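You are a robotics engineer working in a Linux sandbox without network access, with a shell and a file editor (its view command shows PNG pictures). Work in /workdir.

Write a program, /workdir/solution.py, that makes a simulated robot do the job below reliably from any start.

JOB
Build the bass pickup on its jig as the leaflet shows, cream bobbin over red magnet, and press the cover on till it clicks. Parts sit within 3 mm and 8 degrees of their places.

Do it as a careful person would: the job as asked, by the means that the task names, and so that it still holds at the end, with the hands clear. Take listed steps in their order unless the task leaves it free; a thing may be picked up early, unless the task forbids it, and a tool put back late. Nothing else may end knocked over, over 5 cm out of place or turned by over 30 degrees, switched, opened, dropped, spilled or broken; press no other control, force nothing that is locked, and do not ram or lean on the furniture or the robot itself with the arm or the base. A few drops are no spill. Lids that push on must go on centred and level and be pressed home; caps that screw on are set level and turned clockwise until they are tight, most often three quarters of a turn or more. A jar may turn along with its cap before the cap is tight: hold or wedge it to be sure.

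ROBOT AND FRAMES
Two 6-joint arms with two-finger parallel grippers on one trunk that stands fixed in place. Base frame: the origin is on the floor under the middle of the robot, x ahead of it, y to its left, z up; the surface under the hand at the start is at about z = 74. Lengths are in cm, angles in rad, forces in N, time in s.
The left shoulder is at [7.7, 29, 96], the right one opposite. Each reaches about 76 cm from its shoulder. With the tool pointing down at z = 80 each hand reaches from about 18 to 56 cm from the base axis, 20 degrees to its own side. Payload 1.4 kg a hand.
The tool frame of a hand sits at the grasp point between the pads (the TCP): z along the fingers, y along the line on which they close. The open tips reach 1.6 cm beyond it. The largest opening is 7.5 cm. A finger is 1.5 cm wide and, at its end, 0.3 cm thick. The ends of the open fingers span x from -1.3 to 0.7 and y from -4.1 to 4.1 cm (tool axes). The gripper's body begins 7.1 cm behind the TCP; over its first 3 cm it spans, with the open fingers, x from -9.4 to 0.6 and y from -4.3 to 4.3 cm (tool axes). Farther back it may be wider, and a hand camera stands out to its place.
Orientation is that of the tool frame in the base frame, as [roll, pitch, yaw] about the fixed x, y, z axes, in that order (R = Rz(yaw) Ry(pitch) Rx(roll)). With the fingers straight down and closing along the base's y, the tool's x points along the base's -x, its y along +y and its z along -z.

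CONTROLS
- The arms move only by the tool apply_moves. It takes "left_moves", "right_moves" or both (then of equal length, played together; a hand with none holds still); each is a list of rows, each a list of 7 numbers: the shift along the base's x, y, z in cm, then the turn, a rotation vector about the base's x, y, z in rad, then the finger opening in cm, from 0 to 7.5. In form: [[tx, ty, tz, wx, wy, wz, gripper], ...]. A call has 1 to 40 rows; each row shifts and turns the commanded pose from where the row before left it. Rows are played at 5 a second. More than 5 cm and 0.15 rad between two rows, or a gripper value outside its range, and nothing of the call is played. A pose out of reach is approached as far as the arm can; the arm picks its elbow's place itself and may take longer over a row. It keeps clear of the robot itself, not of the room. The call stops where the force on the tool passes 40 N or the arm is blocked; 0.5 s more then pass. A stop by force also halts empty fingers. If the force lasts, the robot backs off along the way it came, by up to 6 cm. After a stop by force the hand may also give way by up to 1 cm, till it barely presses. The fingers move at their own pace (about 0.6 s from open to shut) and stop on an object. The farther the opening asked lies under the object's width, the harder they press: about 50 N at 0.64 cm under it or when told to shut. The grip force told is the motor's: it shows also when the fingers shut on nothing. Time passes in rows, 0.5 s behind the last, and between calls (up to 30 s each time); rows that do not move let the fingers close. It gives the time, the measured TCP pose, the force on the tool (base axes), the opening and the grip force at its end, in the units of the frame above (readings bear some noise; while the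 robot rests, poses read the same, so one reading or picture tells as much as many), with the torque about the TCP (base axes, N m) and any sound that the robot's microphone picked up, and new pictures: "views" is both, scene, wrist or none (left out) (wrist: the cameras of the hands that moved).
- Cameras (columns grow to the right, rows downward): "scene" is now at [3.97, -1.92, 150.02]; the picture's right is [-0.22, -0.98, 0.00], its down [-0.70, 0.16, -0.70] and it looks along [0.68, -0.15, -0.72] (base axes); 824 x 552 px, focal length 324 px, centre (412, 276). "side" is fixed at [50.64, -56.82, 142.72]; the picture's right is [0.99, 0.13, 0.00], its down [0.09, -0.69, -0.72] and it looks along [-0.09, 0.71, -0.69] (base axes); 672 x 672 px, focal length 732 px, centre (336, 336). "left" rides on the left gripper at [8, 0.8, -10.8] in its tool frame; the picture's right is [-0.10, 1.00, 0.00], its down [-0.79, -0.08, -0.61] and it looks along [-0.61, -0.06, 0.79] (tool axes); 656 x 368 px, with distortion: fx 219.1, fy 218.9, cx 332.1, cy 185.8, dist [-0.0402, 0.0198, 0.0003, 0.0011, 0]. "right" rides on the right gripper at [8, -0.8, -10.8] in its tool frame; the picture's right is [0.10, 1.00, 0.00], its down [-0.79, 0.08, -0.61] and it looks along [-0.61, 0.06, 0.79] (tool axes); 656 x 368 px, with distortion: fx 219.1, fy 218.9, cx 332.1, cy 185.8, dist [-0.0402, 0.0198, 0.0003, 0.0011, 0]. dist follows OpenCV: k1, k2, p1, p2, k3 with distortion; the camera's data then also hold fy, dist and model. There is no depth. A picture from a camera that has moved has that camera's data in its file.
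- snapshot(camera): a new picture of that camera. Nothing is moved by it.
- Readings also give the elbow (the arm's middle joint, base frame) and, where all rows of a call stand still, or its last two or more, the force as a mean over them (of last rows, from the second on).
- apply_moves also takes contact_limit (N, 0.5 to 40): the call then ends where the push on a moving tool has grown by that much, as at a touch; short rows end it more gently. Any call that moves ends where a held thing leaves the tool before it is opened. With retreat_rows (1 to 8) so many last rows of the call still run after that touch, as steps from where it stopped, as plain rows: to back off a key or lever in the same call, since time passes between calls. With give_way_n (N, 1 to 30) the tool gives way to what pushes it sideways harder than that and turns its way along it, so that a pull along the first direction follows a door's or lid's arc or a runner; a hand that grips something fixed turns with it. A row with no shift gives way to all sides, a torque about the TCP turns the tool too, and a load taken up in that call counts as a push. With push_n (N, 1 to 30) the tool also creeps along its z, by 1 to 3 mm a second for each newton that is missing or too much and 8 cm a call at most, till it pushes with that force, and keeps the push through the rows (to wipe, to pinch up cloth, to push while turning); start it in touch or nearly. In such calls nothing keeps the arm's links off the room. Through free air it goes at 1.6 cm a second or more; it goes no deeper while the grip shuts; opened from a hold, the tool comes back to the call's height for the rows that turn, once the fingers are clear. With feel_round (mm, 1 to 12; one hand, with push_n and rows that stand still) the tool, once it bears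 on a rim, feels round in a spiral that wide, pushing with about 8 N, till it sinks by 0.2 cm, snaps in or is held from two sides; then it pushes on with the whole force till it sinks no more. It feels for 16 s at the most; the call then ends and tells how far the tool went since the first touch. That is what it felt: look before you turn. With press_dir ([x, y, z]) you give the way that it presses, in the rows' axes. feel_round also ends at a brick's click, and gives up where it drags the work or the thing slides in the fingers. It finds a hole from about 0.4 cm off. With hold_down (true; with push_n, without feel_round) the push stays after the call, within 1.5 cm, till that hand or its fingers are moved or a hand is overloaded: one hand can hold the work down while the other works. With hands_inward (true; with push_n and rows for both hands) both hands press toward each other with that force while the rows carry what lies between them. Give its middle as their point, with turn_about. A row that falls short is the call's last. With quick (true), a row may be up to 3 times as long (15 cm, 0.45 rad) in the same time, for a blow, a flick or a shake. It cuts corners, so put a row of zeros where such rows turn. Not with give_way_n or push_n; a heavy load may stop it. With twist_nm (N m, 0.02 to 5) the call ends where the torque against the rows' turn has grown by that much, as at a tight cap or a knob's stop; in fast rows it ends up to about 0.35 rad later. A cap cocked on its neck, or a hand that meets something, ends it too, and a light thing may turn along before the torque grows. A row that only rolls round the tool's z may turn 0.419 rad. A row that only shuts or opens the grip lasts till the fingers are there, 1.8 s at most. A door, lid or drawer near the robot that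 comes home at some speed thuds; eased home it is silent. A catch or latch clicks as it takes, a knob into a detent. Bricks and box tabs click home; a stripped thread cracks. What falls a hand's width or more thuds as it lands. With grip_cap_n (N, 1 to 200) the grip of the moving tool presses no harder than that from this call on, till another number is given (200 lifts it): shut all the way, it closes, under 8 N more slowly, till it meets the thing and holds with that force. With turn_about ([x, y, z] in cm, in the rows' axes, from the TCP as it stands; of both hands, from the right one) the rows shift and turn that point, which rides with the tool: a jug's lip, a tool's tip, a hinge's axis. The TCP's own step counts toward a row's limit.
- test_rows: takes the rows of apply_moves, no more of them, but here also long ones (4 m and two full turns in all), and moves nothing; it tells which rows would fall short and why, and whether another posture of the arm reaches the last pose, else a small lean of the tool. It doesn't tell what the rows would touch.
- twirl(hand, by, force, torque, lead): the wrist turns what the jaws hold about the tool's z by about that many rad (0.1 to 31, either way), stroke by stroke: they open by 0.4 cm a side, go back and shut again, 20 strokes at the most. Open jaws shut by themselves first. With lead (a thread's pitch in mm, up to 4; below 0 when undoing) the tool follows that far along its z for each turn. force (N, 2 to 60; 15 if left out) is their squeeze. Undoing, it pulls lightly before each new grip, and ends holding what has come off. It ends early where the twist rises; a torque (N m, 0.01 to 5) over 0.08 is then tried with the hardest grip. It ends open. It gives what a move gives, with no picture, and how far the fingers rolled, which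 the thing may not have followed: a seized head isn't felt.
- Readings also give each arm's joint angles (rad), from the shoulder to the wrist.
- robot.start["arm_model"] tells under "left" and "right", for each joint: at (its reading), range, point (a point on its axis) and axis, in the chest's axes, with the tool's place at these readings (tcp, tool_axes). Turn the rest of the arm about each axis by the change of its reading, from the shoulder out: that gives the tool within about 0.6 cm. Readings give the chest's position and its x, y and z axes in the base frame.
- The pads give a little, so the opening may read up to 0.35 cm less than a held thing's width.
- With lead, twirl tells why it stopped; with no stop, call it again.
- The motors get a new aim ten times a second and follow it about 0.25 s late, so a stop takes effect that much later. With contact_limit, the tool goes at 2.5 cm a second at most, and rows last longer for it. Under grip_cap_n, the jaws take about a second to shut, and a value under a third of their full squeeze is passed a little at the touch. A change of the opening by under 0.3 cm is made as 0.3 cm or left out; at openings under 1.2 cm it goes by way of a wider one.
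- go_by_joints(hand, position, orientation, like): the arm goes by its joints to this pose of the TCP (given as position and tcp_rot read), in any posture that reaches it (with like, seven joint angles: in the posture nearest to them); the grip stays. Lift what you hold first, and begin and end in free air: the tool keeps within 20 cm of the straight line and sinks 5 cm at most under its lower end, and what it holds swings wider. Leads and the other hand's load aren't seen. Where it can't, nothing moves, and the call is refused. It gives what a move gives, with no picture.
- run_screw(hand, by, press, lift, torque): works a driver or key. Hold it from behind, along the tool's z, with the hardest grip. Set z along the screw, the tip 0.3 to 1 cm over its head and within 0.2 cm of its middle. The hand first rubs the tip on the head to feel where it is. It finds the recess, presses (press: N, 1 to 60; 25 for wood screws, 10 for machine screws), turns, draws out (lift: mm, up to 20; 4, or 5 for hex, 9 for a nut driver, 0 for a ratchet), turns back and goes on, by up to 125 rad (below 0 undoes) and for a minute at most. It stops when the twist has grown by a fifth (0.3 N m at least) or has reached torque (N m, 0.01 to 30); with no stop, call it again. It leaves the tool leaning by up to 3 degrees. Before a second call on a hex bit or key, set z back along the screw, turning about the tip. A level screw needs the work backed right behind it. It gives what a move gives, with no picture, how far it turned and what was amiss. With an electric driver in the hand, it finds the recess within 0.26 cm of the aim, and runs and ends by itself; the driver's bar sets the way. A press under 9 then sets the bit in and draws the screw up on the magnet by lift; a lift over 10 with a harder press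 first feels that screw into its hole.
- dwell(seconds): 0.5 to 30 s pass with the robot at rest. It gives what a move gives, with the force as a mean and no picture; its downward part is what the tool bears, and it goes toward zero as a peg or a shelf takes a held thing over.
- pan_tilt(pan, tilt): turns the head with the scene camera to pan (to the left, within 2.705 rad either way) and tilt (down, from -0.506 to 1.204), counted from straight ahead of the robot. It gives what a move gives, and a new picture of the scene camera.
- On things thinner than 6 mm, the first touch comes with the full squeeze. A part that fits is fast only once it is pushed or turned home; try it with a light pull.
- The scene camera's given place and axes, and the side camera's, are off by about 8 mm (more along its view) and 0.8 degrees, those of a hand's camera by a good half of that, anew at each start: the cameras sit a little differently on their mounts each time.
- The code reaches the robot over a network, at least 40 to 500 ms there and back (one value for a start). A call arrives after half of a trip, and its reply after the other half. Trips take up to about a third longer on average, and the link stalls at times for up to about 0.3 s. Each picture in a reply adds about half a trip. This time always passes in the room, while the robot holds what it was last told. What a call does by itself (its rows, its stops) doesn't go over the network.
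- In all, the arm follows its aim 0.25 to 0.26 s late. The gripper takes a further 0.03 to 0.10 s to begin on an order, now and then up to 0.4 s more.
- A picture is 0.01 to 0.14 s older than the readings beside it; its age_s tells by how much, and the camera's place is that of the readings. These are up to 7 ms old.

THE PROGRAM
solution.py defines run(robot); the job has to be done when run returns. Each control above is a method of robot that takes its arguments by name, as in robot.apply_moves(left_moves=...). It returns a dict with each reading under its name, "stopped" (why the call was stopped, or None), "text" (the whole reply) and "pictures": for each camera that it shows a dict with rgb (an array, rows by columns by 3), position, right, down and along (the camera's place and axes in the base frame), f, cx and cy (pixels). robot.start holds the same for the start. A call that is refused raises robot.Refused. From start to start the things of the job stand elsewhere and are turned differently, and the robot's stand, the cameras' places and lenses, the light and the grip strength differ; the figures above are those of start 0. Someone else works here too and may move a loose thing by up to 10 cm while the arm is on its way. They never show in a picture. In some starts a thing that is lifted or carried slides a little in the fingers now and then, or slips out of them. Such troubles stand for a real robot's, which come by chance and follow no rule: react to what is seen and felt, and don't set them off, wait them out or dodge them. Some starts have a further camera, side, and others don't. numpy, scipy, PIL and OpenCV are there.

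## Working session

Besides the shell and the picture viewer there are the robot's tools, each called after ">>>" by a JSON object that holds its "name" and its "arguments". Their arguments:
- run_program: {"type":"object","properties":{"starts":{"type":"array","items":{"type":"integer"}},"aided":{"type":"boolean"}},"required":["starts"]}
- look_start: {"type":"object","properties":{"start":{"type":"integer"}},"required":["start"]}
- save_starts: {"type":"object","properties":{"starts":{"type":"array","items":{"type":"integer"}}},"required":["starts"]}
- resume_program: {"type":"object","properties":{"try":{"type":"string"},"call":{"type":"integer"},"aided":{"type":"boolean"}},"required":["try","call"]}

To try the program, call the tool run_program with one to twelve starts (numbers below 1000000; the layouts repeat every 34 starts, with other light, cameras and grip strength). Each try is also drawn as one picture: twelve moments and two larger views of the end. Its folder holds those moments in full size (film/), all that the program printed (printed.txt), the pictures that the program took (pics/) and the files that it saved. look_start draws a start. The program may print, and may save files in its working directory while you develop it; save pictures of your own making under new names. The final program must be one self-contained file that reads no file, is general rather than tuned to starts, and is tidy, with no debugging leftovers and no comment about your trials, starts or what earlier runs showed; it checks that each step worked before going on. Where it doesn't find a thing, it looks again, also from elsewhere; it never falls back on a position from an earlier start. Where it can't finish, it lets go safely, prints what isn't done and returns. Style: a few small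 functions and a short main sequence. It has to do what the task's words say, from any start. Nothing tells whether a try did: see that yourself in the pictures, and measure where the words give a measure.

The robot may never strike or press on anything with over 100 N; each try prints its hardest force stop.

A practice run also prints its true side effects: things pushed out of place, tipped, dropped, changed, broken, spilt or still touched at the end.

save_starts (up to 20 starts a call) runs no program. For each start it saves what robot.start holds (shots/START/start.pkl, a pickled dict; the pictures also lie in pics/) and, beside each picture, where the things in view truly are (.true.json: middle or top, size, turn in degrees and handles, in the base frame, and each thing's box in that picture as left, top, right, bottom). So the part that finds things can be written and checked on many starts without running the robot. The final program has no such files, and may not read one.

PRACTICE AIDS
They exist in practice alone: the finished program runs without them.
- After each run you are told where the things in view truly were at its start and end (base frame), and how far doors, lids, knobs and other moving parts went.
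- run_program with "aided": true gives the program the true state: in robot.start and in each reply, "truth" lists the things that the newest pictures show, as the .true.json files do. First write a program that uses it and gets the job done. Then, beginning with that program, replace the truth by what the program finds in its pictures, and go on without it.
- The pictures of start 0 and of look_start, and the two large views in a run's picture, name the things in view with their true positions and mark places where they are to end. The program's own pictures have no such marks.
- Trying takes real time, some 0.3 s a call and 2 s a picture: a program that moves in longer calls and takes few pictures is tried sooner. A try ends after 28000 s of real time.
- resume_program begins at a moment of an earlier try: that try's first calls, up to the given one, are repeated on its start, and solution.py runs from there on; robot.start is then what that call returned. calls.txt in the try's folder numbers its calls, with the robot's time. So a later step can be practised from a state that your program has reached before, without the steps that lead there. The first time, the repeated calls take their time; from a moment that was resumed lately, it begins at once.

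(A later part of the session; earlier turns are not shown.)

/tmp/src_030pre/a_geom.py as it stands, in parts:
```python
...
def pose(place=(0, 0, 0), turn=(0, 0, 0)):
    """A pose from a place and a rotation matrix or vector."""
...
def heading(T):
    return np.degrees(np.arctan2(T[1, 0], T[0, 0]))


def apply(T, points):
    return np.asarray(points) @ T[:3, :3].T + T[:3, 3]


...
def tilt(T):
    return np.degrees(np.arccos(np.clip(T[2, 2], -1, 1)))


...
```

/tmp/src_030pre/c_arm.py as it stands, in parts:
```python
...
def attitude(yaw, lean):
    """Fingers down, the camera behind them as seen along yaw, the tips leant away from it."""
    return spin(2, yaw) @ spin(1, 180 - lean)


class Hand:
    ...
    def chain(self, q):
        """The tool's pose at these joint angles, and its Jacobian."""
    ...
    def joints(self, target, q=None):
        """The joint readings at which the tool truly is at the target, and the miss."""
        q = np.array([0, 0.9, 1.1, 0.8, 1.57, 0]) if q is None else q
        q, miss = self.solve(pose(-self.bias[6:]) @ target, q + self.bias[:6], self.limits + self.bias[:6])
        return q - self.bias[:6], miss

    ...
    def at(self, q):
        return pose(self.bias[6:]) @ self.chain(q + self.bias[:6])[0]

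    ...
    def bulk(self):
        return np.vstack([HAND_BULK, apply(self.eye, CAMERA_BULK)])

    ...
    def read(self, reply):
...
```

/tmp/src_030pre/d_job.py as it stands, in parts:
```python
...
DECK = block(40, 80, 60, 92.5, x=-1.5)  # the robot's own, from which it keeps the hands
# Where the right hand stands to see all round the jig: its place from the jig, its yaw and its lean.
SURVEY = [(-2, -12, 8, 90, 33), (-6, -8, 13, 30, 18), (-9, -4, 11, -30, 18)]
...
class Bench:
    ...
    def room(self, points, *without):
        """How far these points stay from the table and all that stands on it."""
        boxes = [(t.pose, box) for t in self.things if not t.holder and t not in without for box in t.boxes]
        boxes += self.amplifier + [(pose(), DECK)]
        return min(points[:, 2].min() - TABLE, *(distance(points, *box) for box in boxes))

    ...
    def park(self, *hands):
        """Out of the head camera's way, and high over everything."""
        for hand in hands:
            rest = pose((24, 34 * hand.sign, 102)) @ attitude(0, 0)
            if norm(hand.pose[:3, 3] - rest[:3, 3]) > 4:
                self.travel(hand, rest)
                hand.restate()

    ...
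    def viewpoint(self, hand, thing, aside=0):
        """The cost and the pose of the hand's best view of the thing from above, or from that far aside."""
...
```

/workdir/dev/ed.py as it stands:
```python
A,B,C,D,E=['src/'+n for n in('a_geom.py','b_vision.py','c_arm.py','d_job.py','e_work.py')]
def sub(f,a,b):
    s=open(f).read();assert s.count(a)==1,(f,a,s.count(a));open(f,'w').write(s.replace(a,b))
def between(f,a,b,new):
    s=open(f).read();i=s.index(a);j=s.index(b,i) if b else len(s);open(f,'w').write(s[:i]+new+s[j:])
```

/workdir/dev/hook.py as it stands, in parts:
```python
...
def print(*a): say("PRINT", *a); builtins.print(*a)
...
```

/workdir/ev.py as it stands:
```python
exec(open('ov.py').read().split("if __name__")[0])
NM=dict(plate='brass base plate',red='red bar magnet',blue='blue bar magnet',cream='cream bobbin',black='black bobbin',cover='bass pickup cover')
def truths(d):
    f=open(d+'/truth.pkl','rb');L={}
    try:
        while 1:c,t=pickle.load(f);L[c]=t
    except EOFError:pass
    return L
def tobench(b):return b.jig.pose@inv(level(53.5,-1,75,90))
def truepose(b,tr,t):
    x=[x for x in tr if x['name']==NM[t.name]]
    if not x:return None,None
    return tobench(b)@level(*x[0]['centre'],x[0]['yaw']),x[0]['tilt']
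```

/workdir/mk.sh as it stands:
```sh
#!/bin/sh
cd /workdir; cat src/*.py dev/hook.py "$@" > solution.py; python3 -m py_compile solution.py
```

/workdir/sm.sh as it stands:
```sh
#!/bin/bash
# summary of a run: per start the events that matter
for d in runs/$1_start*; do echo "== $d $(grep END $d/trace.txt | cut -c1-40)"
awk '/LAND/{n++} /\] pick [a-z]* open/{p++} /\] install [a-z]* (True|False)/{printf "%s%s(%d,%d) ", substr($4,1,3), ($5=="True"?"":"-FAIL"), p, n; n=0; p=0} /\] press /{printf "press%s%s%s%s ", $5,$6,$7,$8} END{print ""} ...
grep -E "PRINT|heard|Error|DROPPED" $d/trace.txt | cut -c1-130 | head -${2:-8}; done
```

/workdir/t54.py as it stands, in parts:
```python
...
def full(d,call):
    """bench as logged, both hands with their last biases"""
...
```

```bash
cd /workdir && ./sm.sh 030 3; grep -n -A14 "install pole True" runs/030_start72/trace.txt | tail -22 | cut -c1-200; cat t54.py
```

```text
== runs/030_start68 [408 1136s] END cpu 54 pics {'left': 35,
pla(1,1) red(2,1) blu(2,1) cre(1,2) bla(1,2) pol(1,1) pol(1,1) pol(1,1) pol(1,1) pol(1,1) pol(1,2) pol(1,1) pol(1,1) cov(1,2) press(True,('l',22.2,10.3)) 
[404 1126s]   ! apply_moves None heard: snap
[406 1130s] PRINT The pickup is built and its cover has clicked.
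== runs/030_start72 [365 959s] END cpu 73 pics {'left': 62, 
pla(1,1) red(2,2) blu(2,1) cre(1,1) bla(1,1) pol(1,1) pol(1,1) pol(1,1) pol(1,2) pol(1,1) pol(1,2) pol(1,1) pol(1,2) 
[365 959s] PRINT cover: the place is out of reach; trying again
[365 959s] PRINT cover: the place is out of reach; trying again
[365 959s] PRINT cover: the place is out of reach; trying again
== runs/030_start76 [412 991s] END cpu 47 pics {'left': 30, 
pla(2,1) red(2,1) blu(2,1) cre(1,1) bla(1,1) pol(1,1) pol(1,1) pol(1,1) pol(1,1) pol(1,2) pol(1,2) pol(1,3) pol(1,1) cov(1,1) press(True,('l',23.1,10.9)) 
[28 83s] PRINT plate: stopped in row 8 (right hand): the held thing left the tool; the commanded pose is now the measured one; try
[408 982s]   ! apply_moves None heard: snap
[410 985s] PRINT The pickup is built and its cover has clicked.
== runs/030_start77 [444 1120s] END cpu 51 pics {'left': 35,
pla(1,1) red(2,1) blu(3,3) cre(1,1) bla(1,1) pol(1,1) pol(1,1) pol(1,1) pol(1,1) pol(1,1) pol(1,2) pol(1,2) pol(1,1) cov(1,2) press(True,('l',20.1,9.7)) 
[440 1111s]   ! apply_moves None heard: snap
[442 1114s] PRINT The pickup is built and its cover has clicked.
== runs/030_start78 [400 1013s] END cpu 47 pics {'left': 30,
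pla(1,1) red(2,1) blu(2,2) cre(1,1) bla(1,2) pol(1,1) pol(1,1) pol(1,1) pol(1,1) pol(1,1) pol(1,1) pol(1,2) pol(1,1) cov(1,1) press(True,('l',23.0,10.4)) 
[396 1004s]   ! apply_moves None heard: snap
[398 1007s] PRINT The pickup is built and its cover has clicked.
== runs/030_start79 [396 1060s] END cpu 48 pics {'left': 51,
pla(1,1) red(2,1) blu(2,1) cre(1,1) bla(1,1) pol(1,1) pol(1,1) pol(1,1) pol(1,1) pol(1,1) pol(1,1) pol(1,1) pol(1,1) cov(1,3) press(True,('l',20.0,10.7)) 
[392 1050s]   ! apply_moves None heard: snap
[394 1054s] PRINT The pickup is built and its cover has clicked.
176-[351 928s]   r pole* 0.39#0 [0.51/527 dh 0.07] d 0.01/0.1 
177-[352 930s]   LAND [0.50/518 dh 0.07] 0.15/-0.20 0.02/0.09 0.10/-0.28 0.06/0.25 from [-0.17 -0.01  1.78] to [ 0.18  0.15  1.28  0.52 -0.77  0.18] F4.3
178-[353 934s]   r pole* 0.42#0 [0.51/525 dh 0.06] d 0.00/0.1 
179-[354 937s]   r pole* 0.44#0 [0.50/521 dh 0.03] d 0.00/0.1 
180-[355 939s]   LAND [0.51/502 dh 0.04] 0.14/0.05 0.05/-0.00 from [-0.23 -0.2   1.62] to [-0.17 -0.13  0.38  0.02  0.2   0.27] F1.5
181-[358 944s]   release [ 0.03  0.06 -0.09] [ 0.04  0.06 -0.08] [0.36 0.2  2.84] sag [  1. -16.  18.  -7.  -1.   1.]
--
183:[365 959s] install pole True
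184-[365 959s] PRINT cover: the place is out of reach; trying again
185-[365 959s] PRINT cover: the place is out of reach; trying again
186-[365 959s] PRINT cover: the place is out of reach; trying again
187-[365 959s] PRINT cover: the place is out of reach; trying again
188-[365 959s] PRINT cover: the place is out of reach; trying again
189-[365 959s] PRINT cover: the place is out of reach; trying again
190-[365 959s] PRINT cover: the place is out of reach; trying again
191-[365 959s] PRINT cover: the place is out of reach; trying again
192-[365 959s] PRINT cover: the place is out of reach; trying again
193-[365 959s] PRINT cover: the place is out of reach; trying again
194-[365 959s] PRINT cover: the place is out of reach; trying again
195-[365 959s] PRINT cover: the place is out of reach; trying again
196-[365 959s] PRINT cover: the place is out of reach; trying again
197-[365 959s] PRINT cover: the place is out of reach; trying again
exec(open('ev.py').read())
def full(d,call):
    """bench as logged, both hands with their last biases"""
    F=[x for x in fits(d) if x['call']<=call]
    b,H,t=rebuild(F[-1])
    for h in b.hands:
        x=[y for y in F if y['side']==h.side][-1]['after'];h.bias=x['bias'];h.q=x['q'];h.eye=x['eye'];h.predict()
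    b.amplifier=[(pose((52.5,41,74)),x) for x in BOXES['amplifier']]
    ps=sorted(glob.glob(d+'/pics/*_scene.png'))
    j=json.load(open(ps[0][:-3]+'json'));j['rgb']=np.array(Image.open(ps[0]).convert('RGB'))
    b2=Bench(B0);b2.find_fixtures(View(j));b.amplifier=b2.amplifier
    return b
if __name__=='__main__':
  for s,c in ((51,359),(55,390),(56,378)):
    b=full(f'runs/024_start{s}',c);print(s,'amp',b.amplifier[0][0][:3,3],'jig',b.jig.pose[:3,3],'cover',b.cover.pose[:3,3],heading(b.cover.pose))
    for hand in b.hands[:1]:
        thing=b.cover;away = thing.pose[:3, 3] - hand.points[1]
        above = level(*thing.pose[:3, 3], np.degrees(np.arctan2(away[1], away[0])))
        for back in (0,4,8,11):
            T=above @ pose((-back, 0, 8 + back / 2)) @ attitude(0, 12 + 2 * back)
            print('  ',back,hand.effort(T),b.room(apply(T,hand.bulk())))
  b=full('runs/024_start54',44);r=b.parts[1];print('rest',b.rest.pose[:3,3],heading(b.rest.pose),'red',r.pose[:3,3],'blue',b.parts[2].pose[:3,3],'amp',b.amplifier[0][0][:3,3],'jig',b.jig.pose[:3,3])
  print([p[:3,3] for p in spare_places(b,r)],[(p.name,p.pose[:2,3].round(1)) for p in b.parts[3:5]])
```

```bash
cd /workdir && cat > t62.py <<'E'
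exec(open('t54.py').read().split("if __name__")[0])
b=full('runs/030_start72',365)
for h in b.hands:
    print(h.side,h.bias.round(3),h.pose[:3,3], np.degrees(h.q).round())
    rest = pose((24, 34 * h.sign, 102)) @ attitude(0, 0)
    q,m=h.joints(rest);print('park',np.degrees(q).round(),m)
    print(np.degrees(h.limits).round())
    c,T=b.viewpoint(h,b.cover);print('view',c, None if T is None else (T[:3,3], h.joints(T)[1]))
print(b.cover.pose[:3,3],heading(b.cover.pose))
E
python3 t62.py; grep -n "cal " runs/030_start72/trace.txt | cut -c1-200; tail -5 runs/030_start72/calls.txt | cut -c1-200
```

```text
left [-0.    0.    0.01 -0.04  0.01 -0.04  0.67  0.37  0.17] [51.33  2.62 88.71] [32. 48. 58. 52. 88.  3.]
park [ -9. -13. 108.  84.  90.  -7.] 0.8195537142232647
[[-142.  -82.   29.  -84.    8. -115.]
 [ 167.  112.  168.   84.  172.  115.]]
view 4.0 (array([59.1 , 14.38, 87.05]), np.float64(0.00010170204610422497))
right [-0.01 -0.01  0.02 -0.11 -0.02 -0.02 -0.79  0.73  0.25] [46.48 -4.1  86.94] [ 33.  46.  64.  64. 106.  62.]
park [-11. -12. 107.  84.  91. -10.] 1.5678040100971782
[[-142.  -82.   29.  -84.    8. -115.]
 [ 167.  112.  168.   84.  172.  115.]]
view inf None
[66.8  12.2  75.05] 75.0
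1:[6 18s]   cal right [0.74/169 dh 0.03] [  7.82  -1.92  -3.72 -89.58 -13.44  -5.81] [-0.6  -0.23 -0.05]
2:[7 22s]   cal right [0.77/170 dh 0.29] [ -4.95  -1.72  -4.93 -88.71 -20.53 -19.74] [-1.02  0.44 -0.07]
3:[8 26s]   cal right [0.77/167 dh 0.06] [ -4.19  -1.41  -6.92 -85.75 -15.7  -20.45] [-1.    0.54 -0.09]
5:[11 36s]   cal left [0.77/238 dh 0.01] [  1.42  -0.46  -1.28 -32.52   5.76 -38.79] [ 0.71  0.58 -0.02]
6:[12 41s]   cal left [0.81/201 dh 0.19] [ -0.72  -0.87  -0.95 -33.25   2.36 -42.51] [ 0.62  0.35 -0.01]
7:[13 46s]   cal left [0.73/236 dh 0.14] [  2.11  -0.12  -0.26 -31.22  11.4  -41.16] [ 0.65  0.36 -0.05]
8:[15 50s]   cal left [0.73/123 dh 0.17] [  5.35  -1.09  -2.45 -30.44   6.69 -38.18] [ 0.73  0.49 -0.03]
361 949.8 s apply_moves
362 953.5 s apply_moves
363 954.4 s apply_moves
364 958.1 s apply_moves
365 959.0 s apply_moves
```

```bash
cd /workdir && cat > t62.py <<'E'
exec(open('t54.py').read().split("if __name__")[0])
b=full('runs/030_start72',365)
for h in b.hands:
  for lean in (0,10,15):
    for bb in (-0.14,0,0.14):
        h.bias[3]=bb
        rest = pose((24, 34 * h.sign, 102)) @ attitude(0, lean)
        q,m=h.joints(rest);print(h.side,lean,bb,'park',np.degrees(q).round(),round(m,2),round(b.room(apply(rest,h.bulk())),1))
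E
python3 t62.py
```

```text
left 0 -0.14 park [ -9. -18. 113.  84.  90.  -7.] 2.34 16.6
left 0 0 park [ -9. -12. 106.  84.  89.  -7.] 0.29 16.6
left 0 0.14 park [ -9. -11. 105.  77.  89.  -7.] 0.0 16.6
left 10 -0.14 park [-11. -22. 113.  84.  88.  -8.] 0.68 16.4
left 10 0 park [-11. -19. 111.  79.  87.  -8.] 0.0 16.4
left 10 0.14 park [-11. -19. 111.  71.  87.  -8.] 0.0 16.4
left 15 -0.14 park [-12. -24. 114.  83.  86.  -9.] 0.0 15.7
left 15 0 park [-12. -24. 114.  75.  86.  -9.] 0.0 15.7
left 15 0.14 park [-12. -24. 114.  67.  86.  -9.] 0.0 15.7
right 0 -0.14 park [-11. -13. 109.  84.  91. -10.] 2.04 16.6
right 0 0 park [-11.  -7. 102.  84.  91. -11.] 0.09 16.6
right 0 0.14 park [-11.  -6. 101.  76.  91. -11.] 0.0 16.6
right 10 -0.14 park [-13. -16. 109.  84.  89. -12.] 0.35 16.4
right 10 0 park [-13. -15. 107.  77.  89. -12.] 0.0 16.4
right 10 0.14 park [-13. -15. 107.  69.  89. -12.] 0.0 16.4
right 15 -0.14 park [-14. -20. 110.  82.  87. -13.] 0.0 15.5
right 15 0 park [-14. -20. 110.  74.  87. -13.] 0.0 15.5
right 15 0.14 park [-14. -20. 110.  66.  87. -13.] 0.0 15.5
```

```bash
cd /workdir && python3 - <<'E'
exec(open('dev/ed.py').read())
sub(D, '''            rest = pose((24, 34 * hand.sign, 102)) @ attitude(0, 0)
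''', '''            rest = hand.at(PARKED)
''')
sub(D, '''# Where the right hand stands''', '''PARKED = np.radians([-10, -13, 107, 79, 90, -9])  # the joint angles that put a hand high up at the robot's side
# Where the right hand stands''')
E
./mk.sh; cat > t62.py <<'E'
exec(open('t54.py').read().split("if __name__")[0])
for d,c in (('runs/030_start72',365),('runs/030_start76',100),('runs/030_start79',300)):
  b=full(d,c)
  for h in b.hands:
        rest = h.at(PARKED)
        q,m=h.joints(rest);print(h.side,rest[:3,3].round(1),round(tilt(rest)),'park',np.degrees(q).round(),round(m,2),round(b.room(apply(rest,h.bulk())),1), h.chain(PARKED)[0][:3,3].round(1))
E
python3 t62.py; grep -n "out of reach" src/*.py
```

```text
left [ 26.5  34.9 101.6] 171 park [-10. -13. 107.  79.  90.  -9.] 0.0 15.9 [ 25.1  34.1 101.6]
right [ 26.3 -33.7 101.5] 168 park [-10. -13. 107.  79.  90.  -9.] 0.0 15.5 [ 25.1 -34.1 101.6]
left [ 25.   35.1 101.7] 170 park [-10. -13. 107.  79.  90.  -9.] 0.0 15.9 [ 25.1  34.1 101.6]
right [ 25.5 -34.  101.5] 173 park [-10. -13. 107.  79.  90.  -9.] 0.0 15.9 [ 25.1 -34.1 101.6]
left [ 23.7  35.8 101.1] 176 park [-10. -13. 107.  79.  90.  -9.] 0.0 15.6 [ 25.1  34.1 101.6]
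right [ 23.5 -32.5 101.2] 172 park [-10. -13. 107.  79.  90.  -9.] 0.0 15.4 [ 25.1 -34.1 101.6]
src/c_arm.py:77:        """How awkward the pose is: nought with all joints far from their limits, infinite out of reach."""
src/c_arm.py:143:            if self.reply["stopped"] or "out of reach" in self.reply["text"]:
src/c_arm.py:146:                raise Mishap(self.reply["stopped"] or "out of reach")
src/d_job.py:88:            raise Mishap("the place is out of reach")
```

>>> {"name": "run_program", "arguments": {"starts": [72,80,81,82,83,84,85,86,87,88,89,90], "aided": true}}

```text
start 72: the program ran to its end; ended at 1068 s after 410 calls; force stops 0; side effects: none; picture: runs/031_start72/film.png
truly, at the start (base frame, cm): brass base plate middle [44.0, 14.2, 76.0], turned -90.0 degrees; red bar magnet middle [49.5, 14.2, 74.3], turned -89.0 degrees; cream bobbin middle [42.9, -0.9, 74.6], turned -109.0 degrees; blue bar magnet middle [57.3, 14.1, 74.3], turned -89.0 degrees; black bobbin middle [40.7, -15.3, 74.6], turned -54.0 degrees; pole piece middle [48.6, -14.1, 75.5], turned -90.0 degrees; pole piece middle [48.6, -17.9, 75.5], turned -90.0 degrees; pole piece middle [52.2, -14.1, 75.5], turned -90.0 degrees; pole piece middle [52.2, -17.9, 75.5], turned -90.0 degrees; pole piece middle [55.8, -14.1, 75.5], turned -90.0 degrees; pole piece middle [55.8, -17.9, 75.5], turned -90.0 degrees; pole piece middle [59.4, -14.1, 75.5], turned -90.0 degrees; pole piece middle [59.4, -17.9, 75.5], turned -90.0 degrees; bass pickup cover middle [64.5, 11.4, 75.0], turned -104.0 degrees; thumb nut middle [42.1, 27.9, 89.7], turned -90.0 degrees; rectifier valve middle [42.1, 32.0, 82.6], turned -90.0 degrees
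truly, at the end (base frame, cm): brass base plate middle [53.5, -1.0, 76.8], turned -90.0 degrees; cream bobbin middle [52.4, -1.0, 77.4], turned -90.0 degrees; blue bar magnet middle [54.6, -1.0, 76.5], turned -90.0 degrees; black bobbin middle [54.6, -1.0, 77.4], turned -90.0 degrees; pole piece middle [54.6, 0.0, 77.7], turned -91.0 degrees; pole piece middle [54.6, 1.9, 77.7], turned -92.0 degrees; pole piece middle [54.6, -3.9, 77.7], turned -91.0 degrees; pole piece middle [54.6, -2.0, 77.7], turned -91.0 degrees; pole piece middle [52.4, 0.0, 77.7], turned -90.0 degrees; pole piece middle [52.4, 1.9, 77.7], turned -91.0 degrees; pole piece middle [52.4, -3.9, 77.7], turned -91.0 degrees; pole piece middle [52.4, -2.0, 77.7], turned -90.0 degrees; bass pickup cover middle [53.5, -1.0, 77.3], turned -90.0 degrees; thumb nut middle [42.1, 27.9, 89.7], turned -90.0 degrees; valve cage middle [42.1, 38.0, 86.0], turned -90.0 degrees; new valve middle [42.1, 38.0, 83.1], turned -90.0 degrees
The pickup is built and its cover has clicked.

start 80: the program ran to its end; ended at 1038 s after 408 calls; force stops 0; side effects: none; picture: runs/031_start80/film.png
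truly, at the start (base frame, cm): brass base plate middle [44.0, 14.2, 76.0], turned -90.0 degrees; red bar magnet middle [51.5, 14.1, 75.2], turned -86.0 degrees; cream bobbin middle [43.6, 0.1, 74.6], turned -69.0 degrees; blue bar magnet middle [55.7, 14.3, 75.2], turned -93.0 degrees; black bobbin middle [40.3, -15.2, 74.6], turned -116.0 degrees; pole piece middle [48.6, -14.1, 75.5], turned -90.0 degrees; pole piece middle [48.6, -17.9, 75.5], turned -90.0 degrees; pole piece middle [52.2, -14.1, 75.5], turned -90.0 degrees; pole piece middle [52.2, -17.9, 75.5], turned -90.0 degrees; pole piece middle [55.8, -14.1, 75.5], turned -90.0 degrees; pole piece middle [55.8, -17.9, 75.5], turned -90.0 degrees; pole piece middle [59.4, -14.1, 75.5], turned -90.0 degrees; pole piece middle [59.4, -17.9, 75.5], turned -90.0 degrees; bass pickup cover middle [61.2, 15.0, 75.0], turned -86.0 degrees; thumb nut middle [42.1, 48.1, 89.7], turned -90.0 degrees; valve cage middle [42.1, 38.0, 86.0], turned -90.0 degrees
truly, at the end (base frame, cm): brass base plate middle [53.5, -1.0, 76.8], turned -90.0 degrees; red bar magnet middle [52.4, -1.0, 76.5], turned -90.0 degrees; cream bobbin middle [52.4, -1.0, 77.4], turned -90.0 degrees; blue bar magnet middle [54.6, -1.0, 76.5], turned -90.0 degrees; black bobbin middle [54.5, -1.0, 77.4], turned -90.0 degrees; pole piece middle [54.5, -0.1, 77.7], turned -90.0 degrees; pole piece middle [54.5, 1.9, 77.7], turned -91.0 degrees; pole piece middle [54.6, -3.9, 77.7], turned -90.0 degrees; pole piece middle [54.6, -2.0, 77.7], turned -90.0 degrees; pole piece middle [52.4, 0.0, 77.7], turned -89.0 degrees; pole piece middle [52.4, 1.9, 77.7], turned -89.0 degrees; pole piece middle [52.4, -3.9, 77.7], turned -90.0 degrees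; pole piece middle [52.4, -2.0, 77.7], turned -89.0 degrees; bass pickup cover middle [53.5, -1.0, 77.3], turned -90.0 degrees; thumb nut middle [42.1, 27.9, 89.7], turned -90.0 degrees; valve cage middle [42.1, 38.0, 86.0], turned -90.0 degrees
truly, parts that move: amplifier tone knob turns from -135 (shut) to 135 (open) degrees: -135 at the start, -135 to -135 on the way, -135 at the end
The pickup is built and its cover has clicked.

start 81: the program ran to its end; ended at 1074 s after 388 calls; force stops 0; side effects: none; picture: runs/031_start81/film.png
truly, at the start (base frame, cm): brass base plate middle [44.0, 14.2, 76.0], turned -90.0 degrees; red bar magnet middle [48.9, 11.9, 74.3], turned -92.0 degrees; cream bobbin middle [42.3, 0.6, 74.6], turned -91.0 degrees; blue bar magnet middle [56.8, 16.7, 74.3], turned -83.0 degrees; black bobbin middle [36.5, 2.0, 74.6], turned -68.0 degrees; pole piece middle [48.6, -14.1, 75.5], turned -90.0 degrees; pole piece middle [48.6, -17.9, 75.5], turned -90.0 degrees; pole piece middle [52.2, -14.1, 75.5], turned -90.0 degrees; pole piece middle [52.2, -17.9, 75.5], turned -90.0 degrees; pole piece middle [55.8, -14.1, 75.5], turned -90.0 degrees; pole piece middle [55.8, -17.9, 75.5], turned -90.0 degrees; pole piece middle [59.4, -14.1, 75.5], turned -90.0 degrees; pole piece middle [59.4, -17.9, 75.5], turned -87.0 degrees; bass pickup cover middle [62.5, 14.9, 75.0], turned -95.0 degrees; thumb nut middle [42.1, 48.1, 89.7], turned -90.0 degrees; valve cage middle [42.1, 38.0, 86.0], turned -90.0 degrees
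truly, at the end (base frame, cm): brass base plate middle [53.5, -1.0, 76.8], turned -90.0 degrees; red bar magnet middle [52.4, -1.1, 76.5], turned -90.0 degrees; cream bobbin middle [52.4, -1.0, 77.4], turned -90.0 degrees; blue bar magnet middle [54.6, -1.1, 76.5], turned -90.0 degrees; black bobbin middle [54.5, -1.0, 77.4], turned -90.0 degrees; pole piece middle [54.5, 0.0, 77.7], turned -90.0 degrees; pole piece middle [54.5, 1.9, 77.7], turned -90.0 degrees; pole piece middle [54.5, -3.9, 77.7], turned -90.0 degrees; pole piece middle [54.5, -2.0, 77.7], turned -91.0 degrees; pole piece middle [52.4, -0.1, 77.7], turned -91.0 degrees; pole piece middle [52.4, 1.9, 77.7], turned -91.0 degrees; pole piece middle [52.4, -3.9, 77.7], turned -90.0 degrees; pole piece middle [52.4, -2.0, 77.7], turned -87.0 degrees; bass pickup cover middle [53.5, -1.0, 77.3], turned -90.0 degrees; thumb nut middle [42.1, 27.9, 89.7], turned -90.0 degrees; valve cage middle [42.1, 38.0, 86.0], turned -90.0 degrees
truly, parts that move: amplifier tone knob turns from -135 (shut) to 135 (open) degrees: -135 at the start, -135 to -135 on the way, -135 at the end
The pickup is built and its cover has clicked.

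start 82: the program ran to its end; ended at 998 s after 405 calls; force stops 0; side effects: none; picture: runs/031_start82/film.png
truly, at the start (base frame, cm): brass base plate middle [44.0, 14.2, 76.0], turned -90.0 degrees; red bar magnet middle [51.2, 14.3, 75.2], turned -89.0 degrees; cream bobbin middle [41.7, 2.2, 74.6], turned -97.0 degrees; blue bar magnet middle [55.5, 14.5, 75.2], turned -89.0 degrees; black bobbin middle [40.2, -13.0, 74.6], turned -75.0 degrees; pole piece middle [48.6, -14.1, 75.5], turned -90.0 degrees; pole piece middle [48.6, -17.9, 75.5], turned -90.0 degrees; pole piece middle [52.2, -14.1, 75.5], turned -90.0 degrees; pole piece middle [52.2, -17.9, 75.5], turned -90.0 degrees; pole piece middle [55.8, -14.1, 75.5], turned -90.0 degrees; pole piece middle [55.8, -17.9, 75.5], turned -90.0 degrees; pole piece middle [59.4, -14.1, 75.5], turned -90.0 degrees; pole piece middle [59.4, -17.9, 75.5], turned -84.0 degrees; bass pickup cover middle [65.9, 6.6, 75.0], turned -68.0 degrees; thumb nut middle [42.1, 27.9, 89.7], turned -90.0 degrees; flannel middle [35.5, -53.4, 76.0], its own corners [[32.0, -41.4, 74.2], [35.3, -52.5, 74.1], [46.6, -61.9, 75.8], [30.9, -51.8, 74.2]], 24% lying open
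truly, at the end (base frame, cm): brass base plate middle [53.5, -1.0, 76.8], turned -90.0 degrees; red bar magnet middle [52.4, -1.1, 76.5], turned 90.0 degrees; cream bobbin middle [52.4, -1.0, 77.4], turned -90.0 degrees; blue bar magnet middle [54.6, -1.0, 76.5], turned -90.0 degrees; black bobbin middle [54.6, -1.0, 77.4], turned -90.0 degrees; pole piece middle [54.6, 0.0, 77.7], turned -90.0 degrees; pole piece middle [54.6, 1.9, 77.7], turned -91.0 degrees; pole piece middle [54.6, -3.9, 77.7], turned -91.0 degrees; pole piece middle [54.6, -2.0, 77.7], turned -91.0 degrees; pole piece middle [52.4, 0.0, 77.7], turned -91.0 degrees; pole piece middle [52.4, 1.9, 77.7], turned -95.0 degrees; pole piece middle [52.4, -3.9, 77.7], turned -90.0 degrees; pole piece middle [52.4, -1.9, 77.7], turned -81.0 degrees; bass pickup cover middle [53.5, -1.0, 77.3], turned -90.0 degrees; thumb nut middle [42.1, 27.9, 89.7], turned -90.0 degrees; valve cage middle [42.1, 38.0, 86.0], turned -90.0 degrees
truly, parts that move: amplifier tone knob turns from -135 (shut) to 135 (open) degrees: -135 at the start, -135 to -135 on the way, -135 at the end
The pickup is built and its cover has clicked.

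start 83: the program ran to its end; ended at 898 s after 376 calls; force stops 0; side effects: none; picture: runs/031_start83/film.png
truly, at the start (base frame, cm): brass base plate middle [44.0, 14.2, 76.0], turned -90.0 degrees; red bar magnet middle [50.4, 18.0, 75.0], turned -98.0 degrees; cream bobbin middle [45.3, 1.1, 74.6], turned -95.0 degrees; blue bar magnet middle [55.1, 14.2, 75.2], turned -90.0 degrees; black bobbin middle [35.0, 1.4, 74.6], turned -58.0 degrees; pole piece middle [48.6, -14.1, 75.5], turned -90.0 degrees; pole piece middle [48.6, -17.9, 75.5], turned -90.0 degrees; pole piece middle [52.2, -14.1, 75.5], turned -90.0 degrees; pole piece middle [52.2, -17.9, 75.5], turned -90.0 degrees; pole piece middle [55.8, -14.1, 75.5], turned -90.0 degrees; pole piece middle [55.8, -17.9, 75.5], turned -90.0 degrees; pole piece middle [59.4, -14.1, 75.5], turned -90.0 degrees; pole piece middle [59.4, -17.9, 75.5], turned -90.0 degrees; bass pickup cover middle [64.5, 5.4, 75.0], turned -76.0 degrees; thumb nut middle [42.1, 48.1, 89.7], turned -90.0 degrees; valve cage middle [42.1, 38.0, 86.0], turned -90.0 degrees
truly, at the end (base frame, cm): brass base plate middle [53.5, -1.0, 76.8], turned -90.0 degrees; red bar magnet middle [52.3, -1.0, 76.5], turned 90.0 degrees; cream bobbin middle [52.3, -1.0, 77.4], turned -90.0 degrees; blue bar magnet middle [54.6, -1.0, 76.5], turned -90.0 degrees; black bobbin middle [35.0, 1.4, 74.6], turned -58.0 degrees; pole piece middle [48.6, -14.1, 75.5], turned -90.0 degrees; pole piece middle [48.6, -17.9, 75.5], turned -90.0 degrees; pole piece middle [52.2, -14.1, 75.5], turned -90.0 degrees; pole piece middle [52.2, -17.9, 75.5], turned -90.0 degrees; pole piece middle [55.8, -14.1, 75.5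], turned -90.0 degrees; pole piece middle [55.8, -17.9, 75.5], turned -90.0 degrees; pole piece middle [59.4, -14.1, 75.5], turned -90.0 degrees; pole piece middle [59.4, -17.9, 75.5], turned -90.0 degrees; bass pickup cover middle [64.5, 5.4, 75.0], turned -76.0 degrees; thumb nut middle [42.1, 27.9, 89.7], turned -90.0 degrees; valve cage middle [42.1, 38.0, 86.0], turned -90.0 degrees
truly, parts that move: amplifier tone knob turns from -135 (shut) to 135 (open) degrees: -135 at the start, -135 to -135 on the way, -135 at the end
cream bobbin: it is not where it was seen; trying again
Not done: the cream bobbin does not go into its place. Not in place: cream bobbin, black bobbin, pole, pole, pole, pole, pole, pole, pole, pole, cover

start 84: the program ran to its end; ended at 1172 s after 420 calls; force stops 0; side effects: none; picture: runs/031_start84/film.png
truly, at the start (base frame, cm): brass base plate middle [44.0, 14.2, 76.0], turned -90.0 degrees; red bar magnet middle [50.9, 14.2, 75.2], turned -90.0 degrees; cream bobbin middle [43.4, 2.0, 74.6], turned -68.0 degrees; blue bar magnet middle [55.8, 15.2, 75.1], turned -74.0 degrees; black bobbin middle [39.9, -10.0, 74.6], turned -69.0 degrees; pole piece middle [48.6, -14.1, 75.5], turned -95.0 degrees; pole piece middle [48.6, -17.9, 75.5], turned -90.0 degrees; pole piece middle [52.2, -14.1, 75.5], turned -90.0 degrees; pole piece middle [52.2, -17.9, 75.5], turned -90.0 degrees; pole piece middle [55.8, -14.1, 75.5], turned -90.0 degrees; pole piece middle [55.8, -17.9, 75.5], turned -90.0 degrees; pole piece middle [59.4, -14.1, 75.5], turned -90.0 degrees; pole piece middle [59.4, -17.9, 75.5], turned -90.0 degrees; bass pickup cover middle [61.6, 12.7, 75.0], turned -89.0 degrees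; thumb nut middle [42.1, 27.9, 89.7], turned -90.0 degrees; flannel middle [35.5, -53.4, 76.0], its own corners [[31.9, -41.4, 74.2], [35.3, -52.5, 74.1], [46.6, -61.9, 75.8], [30.9, -51.9, 74.2]], 24% lying open
truly, at the end (base frame, cm): brass base plate middle [53.5, -1.0, 76.8], turned -90.0 degrees; red bar magnet middle [52.4, -0.9, 76.5], turned 90.0 degrees; cream bobbin middle [52.3, -1.0, 77.4], turned -90.0 degrees; blue bar magnet middle [54.6, -1.1, 76.5], turned -90.0 degrees; black bobbin middle [54.5, -1.0, 77.4], turned -90.0 degrees; pole piece middle [54.5, 0.0, 77.7], turned -95.0 degrees; pole piece middle [54.5, 1.9, 77.7], turned -90.0 degrees; pole piece middle [54.5, -3.9, 77.7], turned -90.0 degrees; pole piece middle [54.5, -2.0, 77.7], turned -90.0 degrees; pole piece middle [52.3, 0.0, 77.7], turned -91.0 degrees; pole piece middle [52.3, 1.9, 77.7], turned -90.0 degrees; pole piece middle [52.3, -3.9, 77.7], turned -90.0 degrees; pole piece middle [52.3, -2.0, 77.7], turned -90.0 degrees; bass pickup cover middle [53.5, -1.0, 77.3], turned -90.0 degrees; thumb nut middle [42.1, 27.9, 89.7], turned -90.0 degrees; valve cage middle [42.1, 38.0, 86.0], turned -90.0 degrees
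truly, parts that move: amplifier tone knob turns from -135 (shut) to 135 (open) degrees: -135 at the start, -135 to -135 on the way, -135 at the end
red magnet: it is not where it was seen; trying again
The pickup is built and its cover has clicked.

start 85: the program ran to its end; ended at 987 s after 390 calls; force stops 0; side effects: none; picture: runs/031_start85/film.png
truly, at the start (base frame, cm): brass base plate middle [44.0, 14.2, 76.0], turned -90.0 degrees; red bar magnet middle [49.2, 13.5, 74.3], turned -85.0 degrees; cream bobbin middle [39.3, 1.5, 74.6], turned -109.0 degrees; blue bar magnet middle [54.4, 13.7, 75.2], turned -94.0 degrees; black bobbin middle [43.4, -11.1, 74.6], turned -71.0 degrees; pole piece middle [48.6, -14.1, 75.5], turned -90.0 degrees; pole piece middle [48.6, -17.9, 75.5], turned -90.0 degrees; pole piece middle [52.2, -14.1, 75.5], turned -90.0 degrees; pole piece middle [52.2, -17.9, 75.5], turned -90.0 degrees; pole piece middle [55.8, -14.1, 75.5], turned -90.0 degrees; pole piece middle [55.8, -17.9, 75.5], turned -90.0 degrees; pole piece middle [59.4, -14.1, 75.5], turned -90.0 degrees; pole piece middle [59.4, -17.9, 75.5], turned -90.0 degrees; bass pickup cover middle [61.4, 19.2, 75.0], turned -85.0 degrees; thumb nut middle [42.1, 48.1, 89.7], turned -90.0 degrees; valve cage middle [42.1, 38.0, 86.0], turned -90.0 degrees
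truly, at the end (base frame, cm): brass base plate middle [53.5, -1.0, 76.8], turned -90.0 degrees; red bar magnet middle [52.4, -1.2, 76.5], turned 90.0 degrees; cream bobbin middle [52.4, -1.1, 77.4], turned -90.0 degrees; blue bar magnet middle [54.7, -1.1, 76.5], turned -90.0 degrees; black bobbin middle [54.6, -1.0, 77.4], turned -91.0 degrees; pole piece middle [54.6, -0.1, 77.7], turned -92.0 degrees; pole piece middle [54.6, 1.9, 77.7], turned -90.0 degrees; pole piece middle [54.6, -3.9, 77.7], turned -92.0 degrees; pole piece middle [54.6, -2.0, 77.7], turned -97.0 degrees; pole piece middle [52.4, -0.1, 77.7], turned -92.0 degrees; pole piece middle [52.4, 1.9, 77.7], turned -89.0 degrees; pole piece middle [52.4, -4.0, 77.7], turned -91.0 degrees; pole piece middle [52.4, -2.0, 77.7], turned -91.0 degrees; bass pickup cover middle [53.5, -1.0, 77.3], turned -91.0 degrees; thumb nut middle [42.1, 27.9, 89.7], turned -90.0 degrees; valve cage middle [42.1, 38.0, 86.0], turned -90.0 degrees
truly, parts that move: amplifier tone knob turns from -135 (shut) to 135 (open) degrees: -135 at the start, -135 to -135 on the way, -135 at the end
The pickup is built and its cover has clicked.

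start 86: the program ran to its end; ended at 1084 s after 430 calls; force stops 0; side effects: none; picture: runs/031_start86/film.png
truly, at the start (base frame, cm): brass base plate middle [44.0, 14.2, 76.0], turned -90.0 degrees; red bar magnet middle [50.2, 14.3, 75.2], turned -93.0 degrees; cream bobbin middle [38.4, 2.0, 74.6], turned -58.0 degrees; blue bar magnet middle [56.8, 15.8, 74.3], turned -90.0 degrees; black bobbin middle [41.0, -8.3, 74.6], turned -89.0 degrees; pole piece middle [48.6, -14.1, 75.5], turned -90.0 degrees; pole piece middle [48.6, -17.9, 75.5], turned -99.0 degrees; pole piece middle [52.2, -14.1, 75.5], turned -90.0 degrees; pole piece middle [52.2, -17.9, 75.5], turned -90.0 degrees; pole piece middle [55.8, -14.1, 75.5], turned -90.0 degrees; pole piece middle [55.8, -17.9, 75.5], turned -90.0 degrees; pole piece middle [59.4, -14.1, 75.5], turned -90.0 degrees; pole piece middle [59.4, -17.9, 75.5], turned -90.0 degrees; bass pickup cover middle [63.2, 12.6, 75.0], turned -76.0 degrees; thumb nut middle [42.1, 27.9, 89.7], turned -90.0 degrees; rectifier valve middle [42.1, 32.0, 82.6], turned -90.0 degrees
truly, at the end (base frame, cm): brass base plate middle [53.5, -1.0, 76.8], turned -90.0 degrees; red bar magnet middle [52.4, -1.1, 76.5], turned 90.0 degrees; cream bobbin middle [52.3, -1.0, 77.4], turned -90.0 degrees; blue bar magnet middle [54.6, -1.0, 76.5], turned -90.0 degrees; black bobbin middle [54.5, -1.0, 77.4], turned -90.0 degrees; pole piece middle [54.5, -0.1, 77.7], turned -94.0 degrees; pole piece middle [54.5, 1.9, 77.7], turned -98.0 degrees; pole piece middle [54.5, -4.0, 77.7], turned -92.0 degrees; pole piece middle [54.6, -2.0, 77.7], turned -90.0 degrees; pole piece middle [52.3, -0.1, 77.7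], turned -93.0 degrees; pole piece middle [52.3, 1.9, 77.7], turned -90.0 degrees; pole piece middle [52.3, -4.0, 77.7], turned -90.0 degrees; pole piece middle [52.3, -2.0, 77.7], turned -90.0 degrees; bass pickup cover middle [53.5, -1.0, 77.3], turned -90.0 degrees; thumb nut middle [42.1, 27.9, 89.7], turned -90.0 degrees; valve cage middle [42.1, 38.0, 86.0], turned -90.0 degrees
truly, parts that move: amplifier tone knob turns from -135 (shut) to 135 (open) degrees: -135 at the start, -135 to -135 on the way, -135 at the end
The pickup is built and its cover has clicked.

start 87: the program ran to its end; ended at 1057 s after 424 calls; force stops 0; side effects: none; picture: runs/031_start87/film.png
truly, at the start (base frame, cm): brass base plate middle [44.0, 14.2, 76.0], turned -90.0 degrees; red bar magnet middle [50.3, 14.6, 75.2], turned -100.0 degrees; cream bobbin middle [41.3, 0.9, 74.6], turned -80.0 degrees; blue bar magnet middle [54.7, 14.0, 75.2], turned -95.0 degrees; black bobbin middle [44.3, -12.0, 74.6], turned -97.0 degrees; pole piece middle [48.6, -14.1, 75.5], turned -90.0 degrees; pole piece middle [48.6, -17.9, 75.5], turned -90.0 degrees; pole piece middle [52.2, -14.1, 75.5], turned -90.0 degrees; pole piece middle [52.2, -17.9, 75.5], turned -90.0 degrees; pole piece middle [55.8, -14.1, 75.5], turned -90.0 degrees; pole piece middle [55.8, -17.9, 75.5], turned -90.0 degrees; pole piece middle [59.4, -14.1, 75.5], turned -90.0 degrees; pole piece middle [59.4, -17.9, 75.5], turned -90.0 degrees; bass pickup cover middle [64.1, 17.5, 75.0], turned -94.0 degrees; thumb nut middle [42.1, 27.9, 89.7], turned -90.0 degrees; flannel middle [35.5, -53.4, 76.0], its own corners [[32.0, -41.4, 74.2], [35.3, -52.5, 74.1], [46.6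, -61.9, 75.8], [30.9, -51.8, 74.2]], 24% lying open
truly, at the end (base frame, cm): brass base plate middle [53.5, -1.0, 76.8], turned -90.0 degrees; red bar magnet middle [52.4, -1.0, 76.5], turned 90.0 degrees; cream bobbin middle [52.4, -1.0, 77.4], turned -90.0 degrees; blue bar magnet middle [54.5, -1.1, 76.5], turned -90.0 degrees; black bobbin middle [54.5, -1.0, 77.4], turned -90.0 degrees; pole piece middle [54.6, 0.0, 77.7], turned -91.0 degrees; pole piece middle [54.6, 1.9, 77.7], turned -91.0 degrees; pole piece middle [54.6, -3.9, 77.7], turned -91.0 degrees; pole piece middle [54.6, -2.0, 77.7], turned -92.0 degrees; pole piece middle [52.4, 0.0, 77.7], turned -90.0 degrees; pole piece middle [52.4, 1.9, 77.7], turned -90.0 degrees; pole piece middle [52.3, -3.9, 77.7], turned -91.0 degrees; pole piece middle [52.4, -2.0, 77.7], turned -92.0 degrees; bass pickup cover middle [53.5, -1.0, 77.3], turned -90.0 degrees; thumb nut middle [42.1, 27.9, 89.7], turned -90.0 degrees; valve cage middle [42.1, 38.0, 86.0], turned -90.0 degrees
truly, parts that move: amplifier tone knob turns from -135 (shut) to 135 (open) degrees: -135 at the start, -135 to -135 on the way, -135 at the end
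The pickup is built and its cover has clicked.

start 88: the program ran to its end; ended at 843 s after 198 calls; force stops 0; side effects: none; picture: runs/031_start88/film.png
truly, at the start (base frame, cm): brass base plate middle [44.0, 14.2, 76.0], turned -90.0 degrees; red bar magnet middle [48.4, 14.1, 74.3], turned -93.0 degrees; cream bobbin middle [41.6, -0.4, 74.6], turned -71.0 degrees; blue bar magnet middle [55.0, 14.5, 75.2], turned -88.0 degrees; black bobbin middle [41.9, -17.1, 74.6], turned -58.0 degrees; pole piece middle [48.6, -14.1, 75.5], turned -90.0 degrees; pole piece middle [48.6, -17.9, 75.5], turned -90.0 degrees; pole piece middle [52.2, -14.1, 75.5], turned -90.0 degrees; pole piece middle [52.2, -17.9, 75.5], turned -90.0 degrees; pole piece middle [55.8, -14.1, 75.5], turned -90.0 degrees; pole piece middle [55.8, -17.9, 75.5], turned -90.0 degrees; pole piece middle [59.4, -14.1, 75.5], turned -90.0 degrees; pole piece middle [59.4, -17.9, 75.5], turned -90.0 degrees; bass pickup cover middle [61.3, 19.2, 75.0], turned -83.0 degrees; thumb nut middle [42.1, 48.1, 89.7], turned -90.0 degrees; valve cage middle [42.1, 38.0, 86.0], turned -90.0 degrees
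truly, at the end (base frame, cm): brass base plate middle [53.5, -1.0, 76.8], turned -90.0 degrees; red bar magnet middle [52.4, -0.9, 76.5], turned 90.0 degrees; cream bobbin middle [52.4, -1.1, 77.4], turned -90.0 degrees; blue bar magnet middle [54.6, -1.0, 76.5], turned -90.0 degrees; black bobbin middle [41.9, -17.1, 74.6], turned -58.0 degrees; pole piece middle [48.6, -14.1, 75.5], turned -90.0 degrees; pole piece middle [48.6, -17.9, 75.5], turned -90.0 degrees; pole piece middle [52.2, -14.1, 75.5], turned -90.0 degrees; pole piece middle [52.2, -17.9, 75.5], turned -90.0 degrees; pole piece middle [55.8, -14.1, 75.5], turned -90.0 degrees; pole piece middle [55.8, -17.9, 75.5], turned -90.0 degrees; pole piece middle [59.4, -14.1, 75.5], turned -90.0 degrees; pole piece middle [59.4, -17.9, 75.5], turned -90.0 degrees; bass pickup cover middle [61.3, 19.2, 75.0], turned -83.0 degrees; thumb nut middle [42.1, 27.9, 89.7], turned -90.0 degrees; valve cage middle [42.1, 38.0, 86.0], turned -90.0 degrees
truly, parts that move: amplifier tone knob turns from -135 (shut) to 135 (open) degrees: -135 at the start, -135 to -135 on the way, -135 at the end
cream bobbin: it is not where it was seen; trying again
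cream bobbin: no grasp reaches it; trying again
cream bobbin: no grasp reaches it; trying again
cream bobbin: no grasp reaches it; trying again
cream bobbin: no grasp reaches it; trying again
cream bobbin: no grasp reaches it; trying again
cream bobbin: no grasp reaches it; trying again
cream bobbin: no grasp reaches it; trying again
cream bobbin: no grasp reaches it; trying again
cream bobbin: no grasp reaches it; trying again
cream bobbin: no grasp reaches it; trying again
cream bobbin: no grasp reaches it; trying again
cream bobbin: no grasp reaches it; trying again
cream bobbin: no grasp reaches it; trying again
cream bobbin: no grasp reaches it; trying again
Not done: the cream bobbin does not go into its place. Not in place: cream bobbin, black bobbin, pole, pole, pole, pole, pole, pole, pole, pole, cover

start 89: the program ran to its end; ended at 1024 s after 419 calls; force stops 0; side effects: none; picture: runs/031_start89/film.png
truly, at the start (base frame, cm): brass base plate middle [44.0, 14.2, 76.0], turned -90.0 degrees; red bar magnet middle [49.3, 14.5, 74.3], turned -90.0 degrees; cream bobbin middle [44.5, 1.3, 74.6], turned -77.0 degrees; blue bar magnet middle [55.1, 14.2, 75.2], turned -90.0 degrees; black bobbin middle [34.5, -3.7, 74.6], turned -107.0 degrees; pole piece middle [48.6, -14.1, 75.5], turned -90.0 degrees; pole piece middle [48.6, -17.9, 75.5], turned -90.0 degrees; pole piece middle [52.2, -14.1, 75.5], turned -90.0 degrees; pole piece middle [52.2, -17.9, 75.5], turned -90.0 degrees; pole piece middle [55.8, -14.1, 75.5], turned -90.0 degrees; pole piece middle [55.8, -17.9, 75.5], turned -90.0 degrees; pole piece middle [59.4, -14.1, 75.5], turned -81.0 degrees; pole piece middle [59.4, -17.9, 75.5], turned -90.0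 degrees; bass pickup cover middle [61.8, 17.6, 75.0], turned -91.0 degrees; thumb nut middle [42.1, 48.1, 89.7], turned -90.0 degrees; valve cage middle [42.1, 38.0, 86.0], turned -90.0 degrees
truly, at the end (base frame, cm): brass base plate middle [53.5, -1.0, 76.8], turned -90.0 degrees; red bar magnet middle [52.4, -1.0, 76.5], turned 90.0 degrees; cream bobbin middle [52.4, -1.0, 77.4], turned -90.0 degrees; blue bar magnet middle [54.7, -0.9, 76.5], turned -90.0 degrees; black bobbin middle [54.6, -1.0, 77.4], turned -90.0 degrees; pole piece middle [54.6, 0.0, 77.7], turned -91.0 degrees; pole piece middle [54.6, 1.9, 77.7], turned -91.0 degrees; pole piece middle [54.7, -3.9, 77.7], turned -89.0 degrees; pole piece middle [54.6, -2.0, 77.7], turned -92.0 degrees; pole piece middle [52.4, -0.1, 77.7], turned -88.0 degrees; pole piece middle [52.4, 1.9, 77.7], turned -90.0 degrees; pole piece middle [52.4, -4.0, 77.7], turned -79.0 degrees; pole piece middle [52.4, -2.0, 77.7], turned -89.0 degrees; bass pickup cover middle [53.5, -1.0, 77.3], turned -90.0 degrees; thumb nut middle [42.1, 27.9, 89.7], turned -90.0 degrees; valve cage middle [42.1, 38.0, 86.0], turned -90.0 degrees
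pressing the cover: stopped in row 1 (left hand): the arm was blocked (hand on something outside); the commanded pose is now the measured one
The pickup is built and its cover has clicked.

start 90: the program ran to its end; ended at 1097 s after 411 calls; force stops 0; side effects: none; picture: runs/031_start90/film.png
truly, at the start (base frame, cm): brass base plate middle [44.0, 14.2, 76.0], turned -90.0 degrees; red bar magnet middle [42.4, 2.2, 74.3], turned -97.0 degrees; cream bobbin middle [37.8, -0.7, 74.6], turned -104.0 degrees; blue bar magnet middle [54.8, 13.9, 75.2], turned -92.0 degrees; black bobbin middle [42.8, -16.3, 74.6], turned -84.0 degrees; pole piece middle [48.6, -14.1, 75.5], turned -90.0 degrees; pole piece middle [48.6, -17.9, 75.5], turned -90.0 degrees; pole piece middle [52.2, -14.1, 75.5], turned -90.0 degrees; pole piece middle [52.2, -17.9, 75.5], turned -90.0 degrees; pole piece middle [55.8, -14.1, 75.5], turned -90.0 degrees; pole piece middle [55.8, -17.9, 75.5], turned -90.0 degrees; pole piece middle [59.4, -14.1, 75.5], turned -90.0 degrees; pole piece middle [59.4, -17.9, 75.5], turned -90.0 degrees; bass pickup cover middle [60.8, 19.2, 75.0], turned -101.0 degrees; thumb nut middle [42.1, 27.9, 89.7], turned -90.0 degrees; rectifier valve middle [42.1, 32.0, 82.6], turned -90.0 degrees
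truly, at the end (base frame, cm): brass base plate middle [53.5, -1.0, 76.8], turned -90.0 degrees; red bar magnet middle [52.4, -0.9, 76.5], turned -90.0 degrees; cream bobbin middle [52.4, -1.0, 77.4], turned -90.0 degrees; blue bar magnet middle [54.6, -0.9, 76.5], turned -90.0 degrees; black bobbin middle [54.5, -1.0, 77.4], turned -90.0 degrees; pole piece middle [54.5, 0.0, 77.7], turned -91.0 degrees; pole piece middle [54.6, 1.9, 77.7], turned -91.0 degrees; pole piece middle [54.5, -4.0, 77.7], turned -91.0 degrees; pole piece middle [54.5, -2.0, 77.7], turned -92.0 degrees; pole piece middle [52.4, 0.0, 77.7], turned -92.0 degrees; pole piece middle [52.4, 1.9, 77.7], turned -90.0 degrees; pole piece middle [52.4, -3.9, 77.7], turned -92.0 degrees; pole piece middle [52.4, -2.0, 77.7], turned -91.0 degrees; bass pickup cover middle [53.5, -1.0, 77.3], turned -90.0 degrees; thumb nut middle [42.1, 27.9, 89.7], turned -90.0 degrees; valve cage middle [42.1, 38.0, 86.0], turned -90.0 degrees
truly, parts that move: amplifier tone knob turns from -135 (shut) to 135 (open) degrees: -135 at the start, -135 to -135 on the way, -135 at the end
The pickup is built and its cover has clicked.
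```

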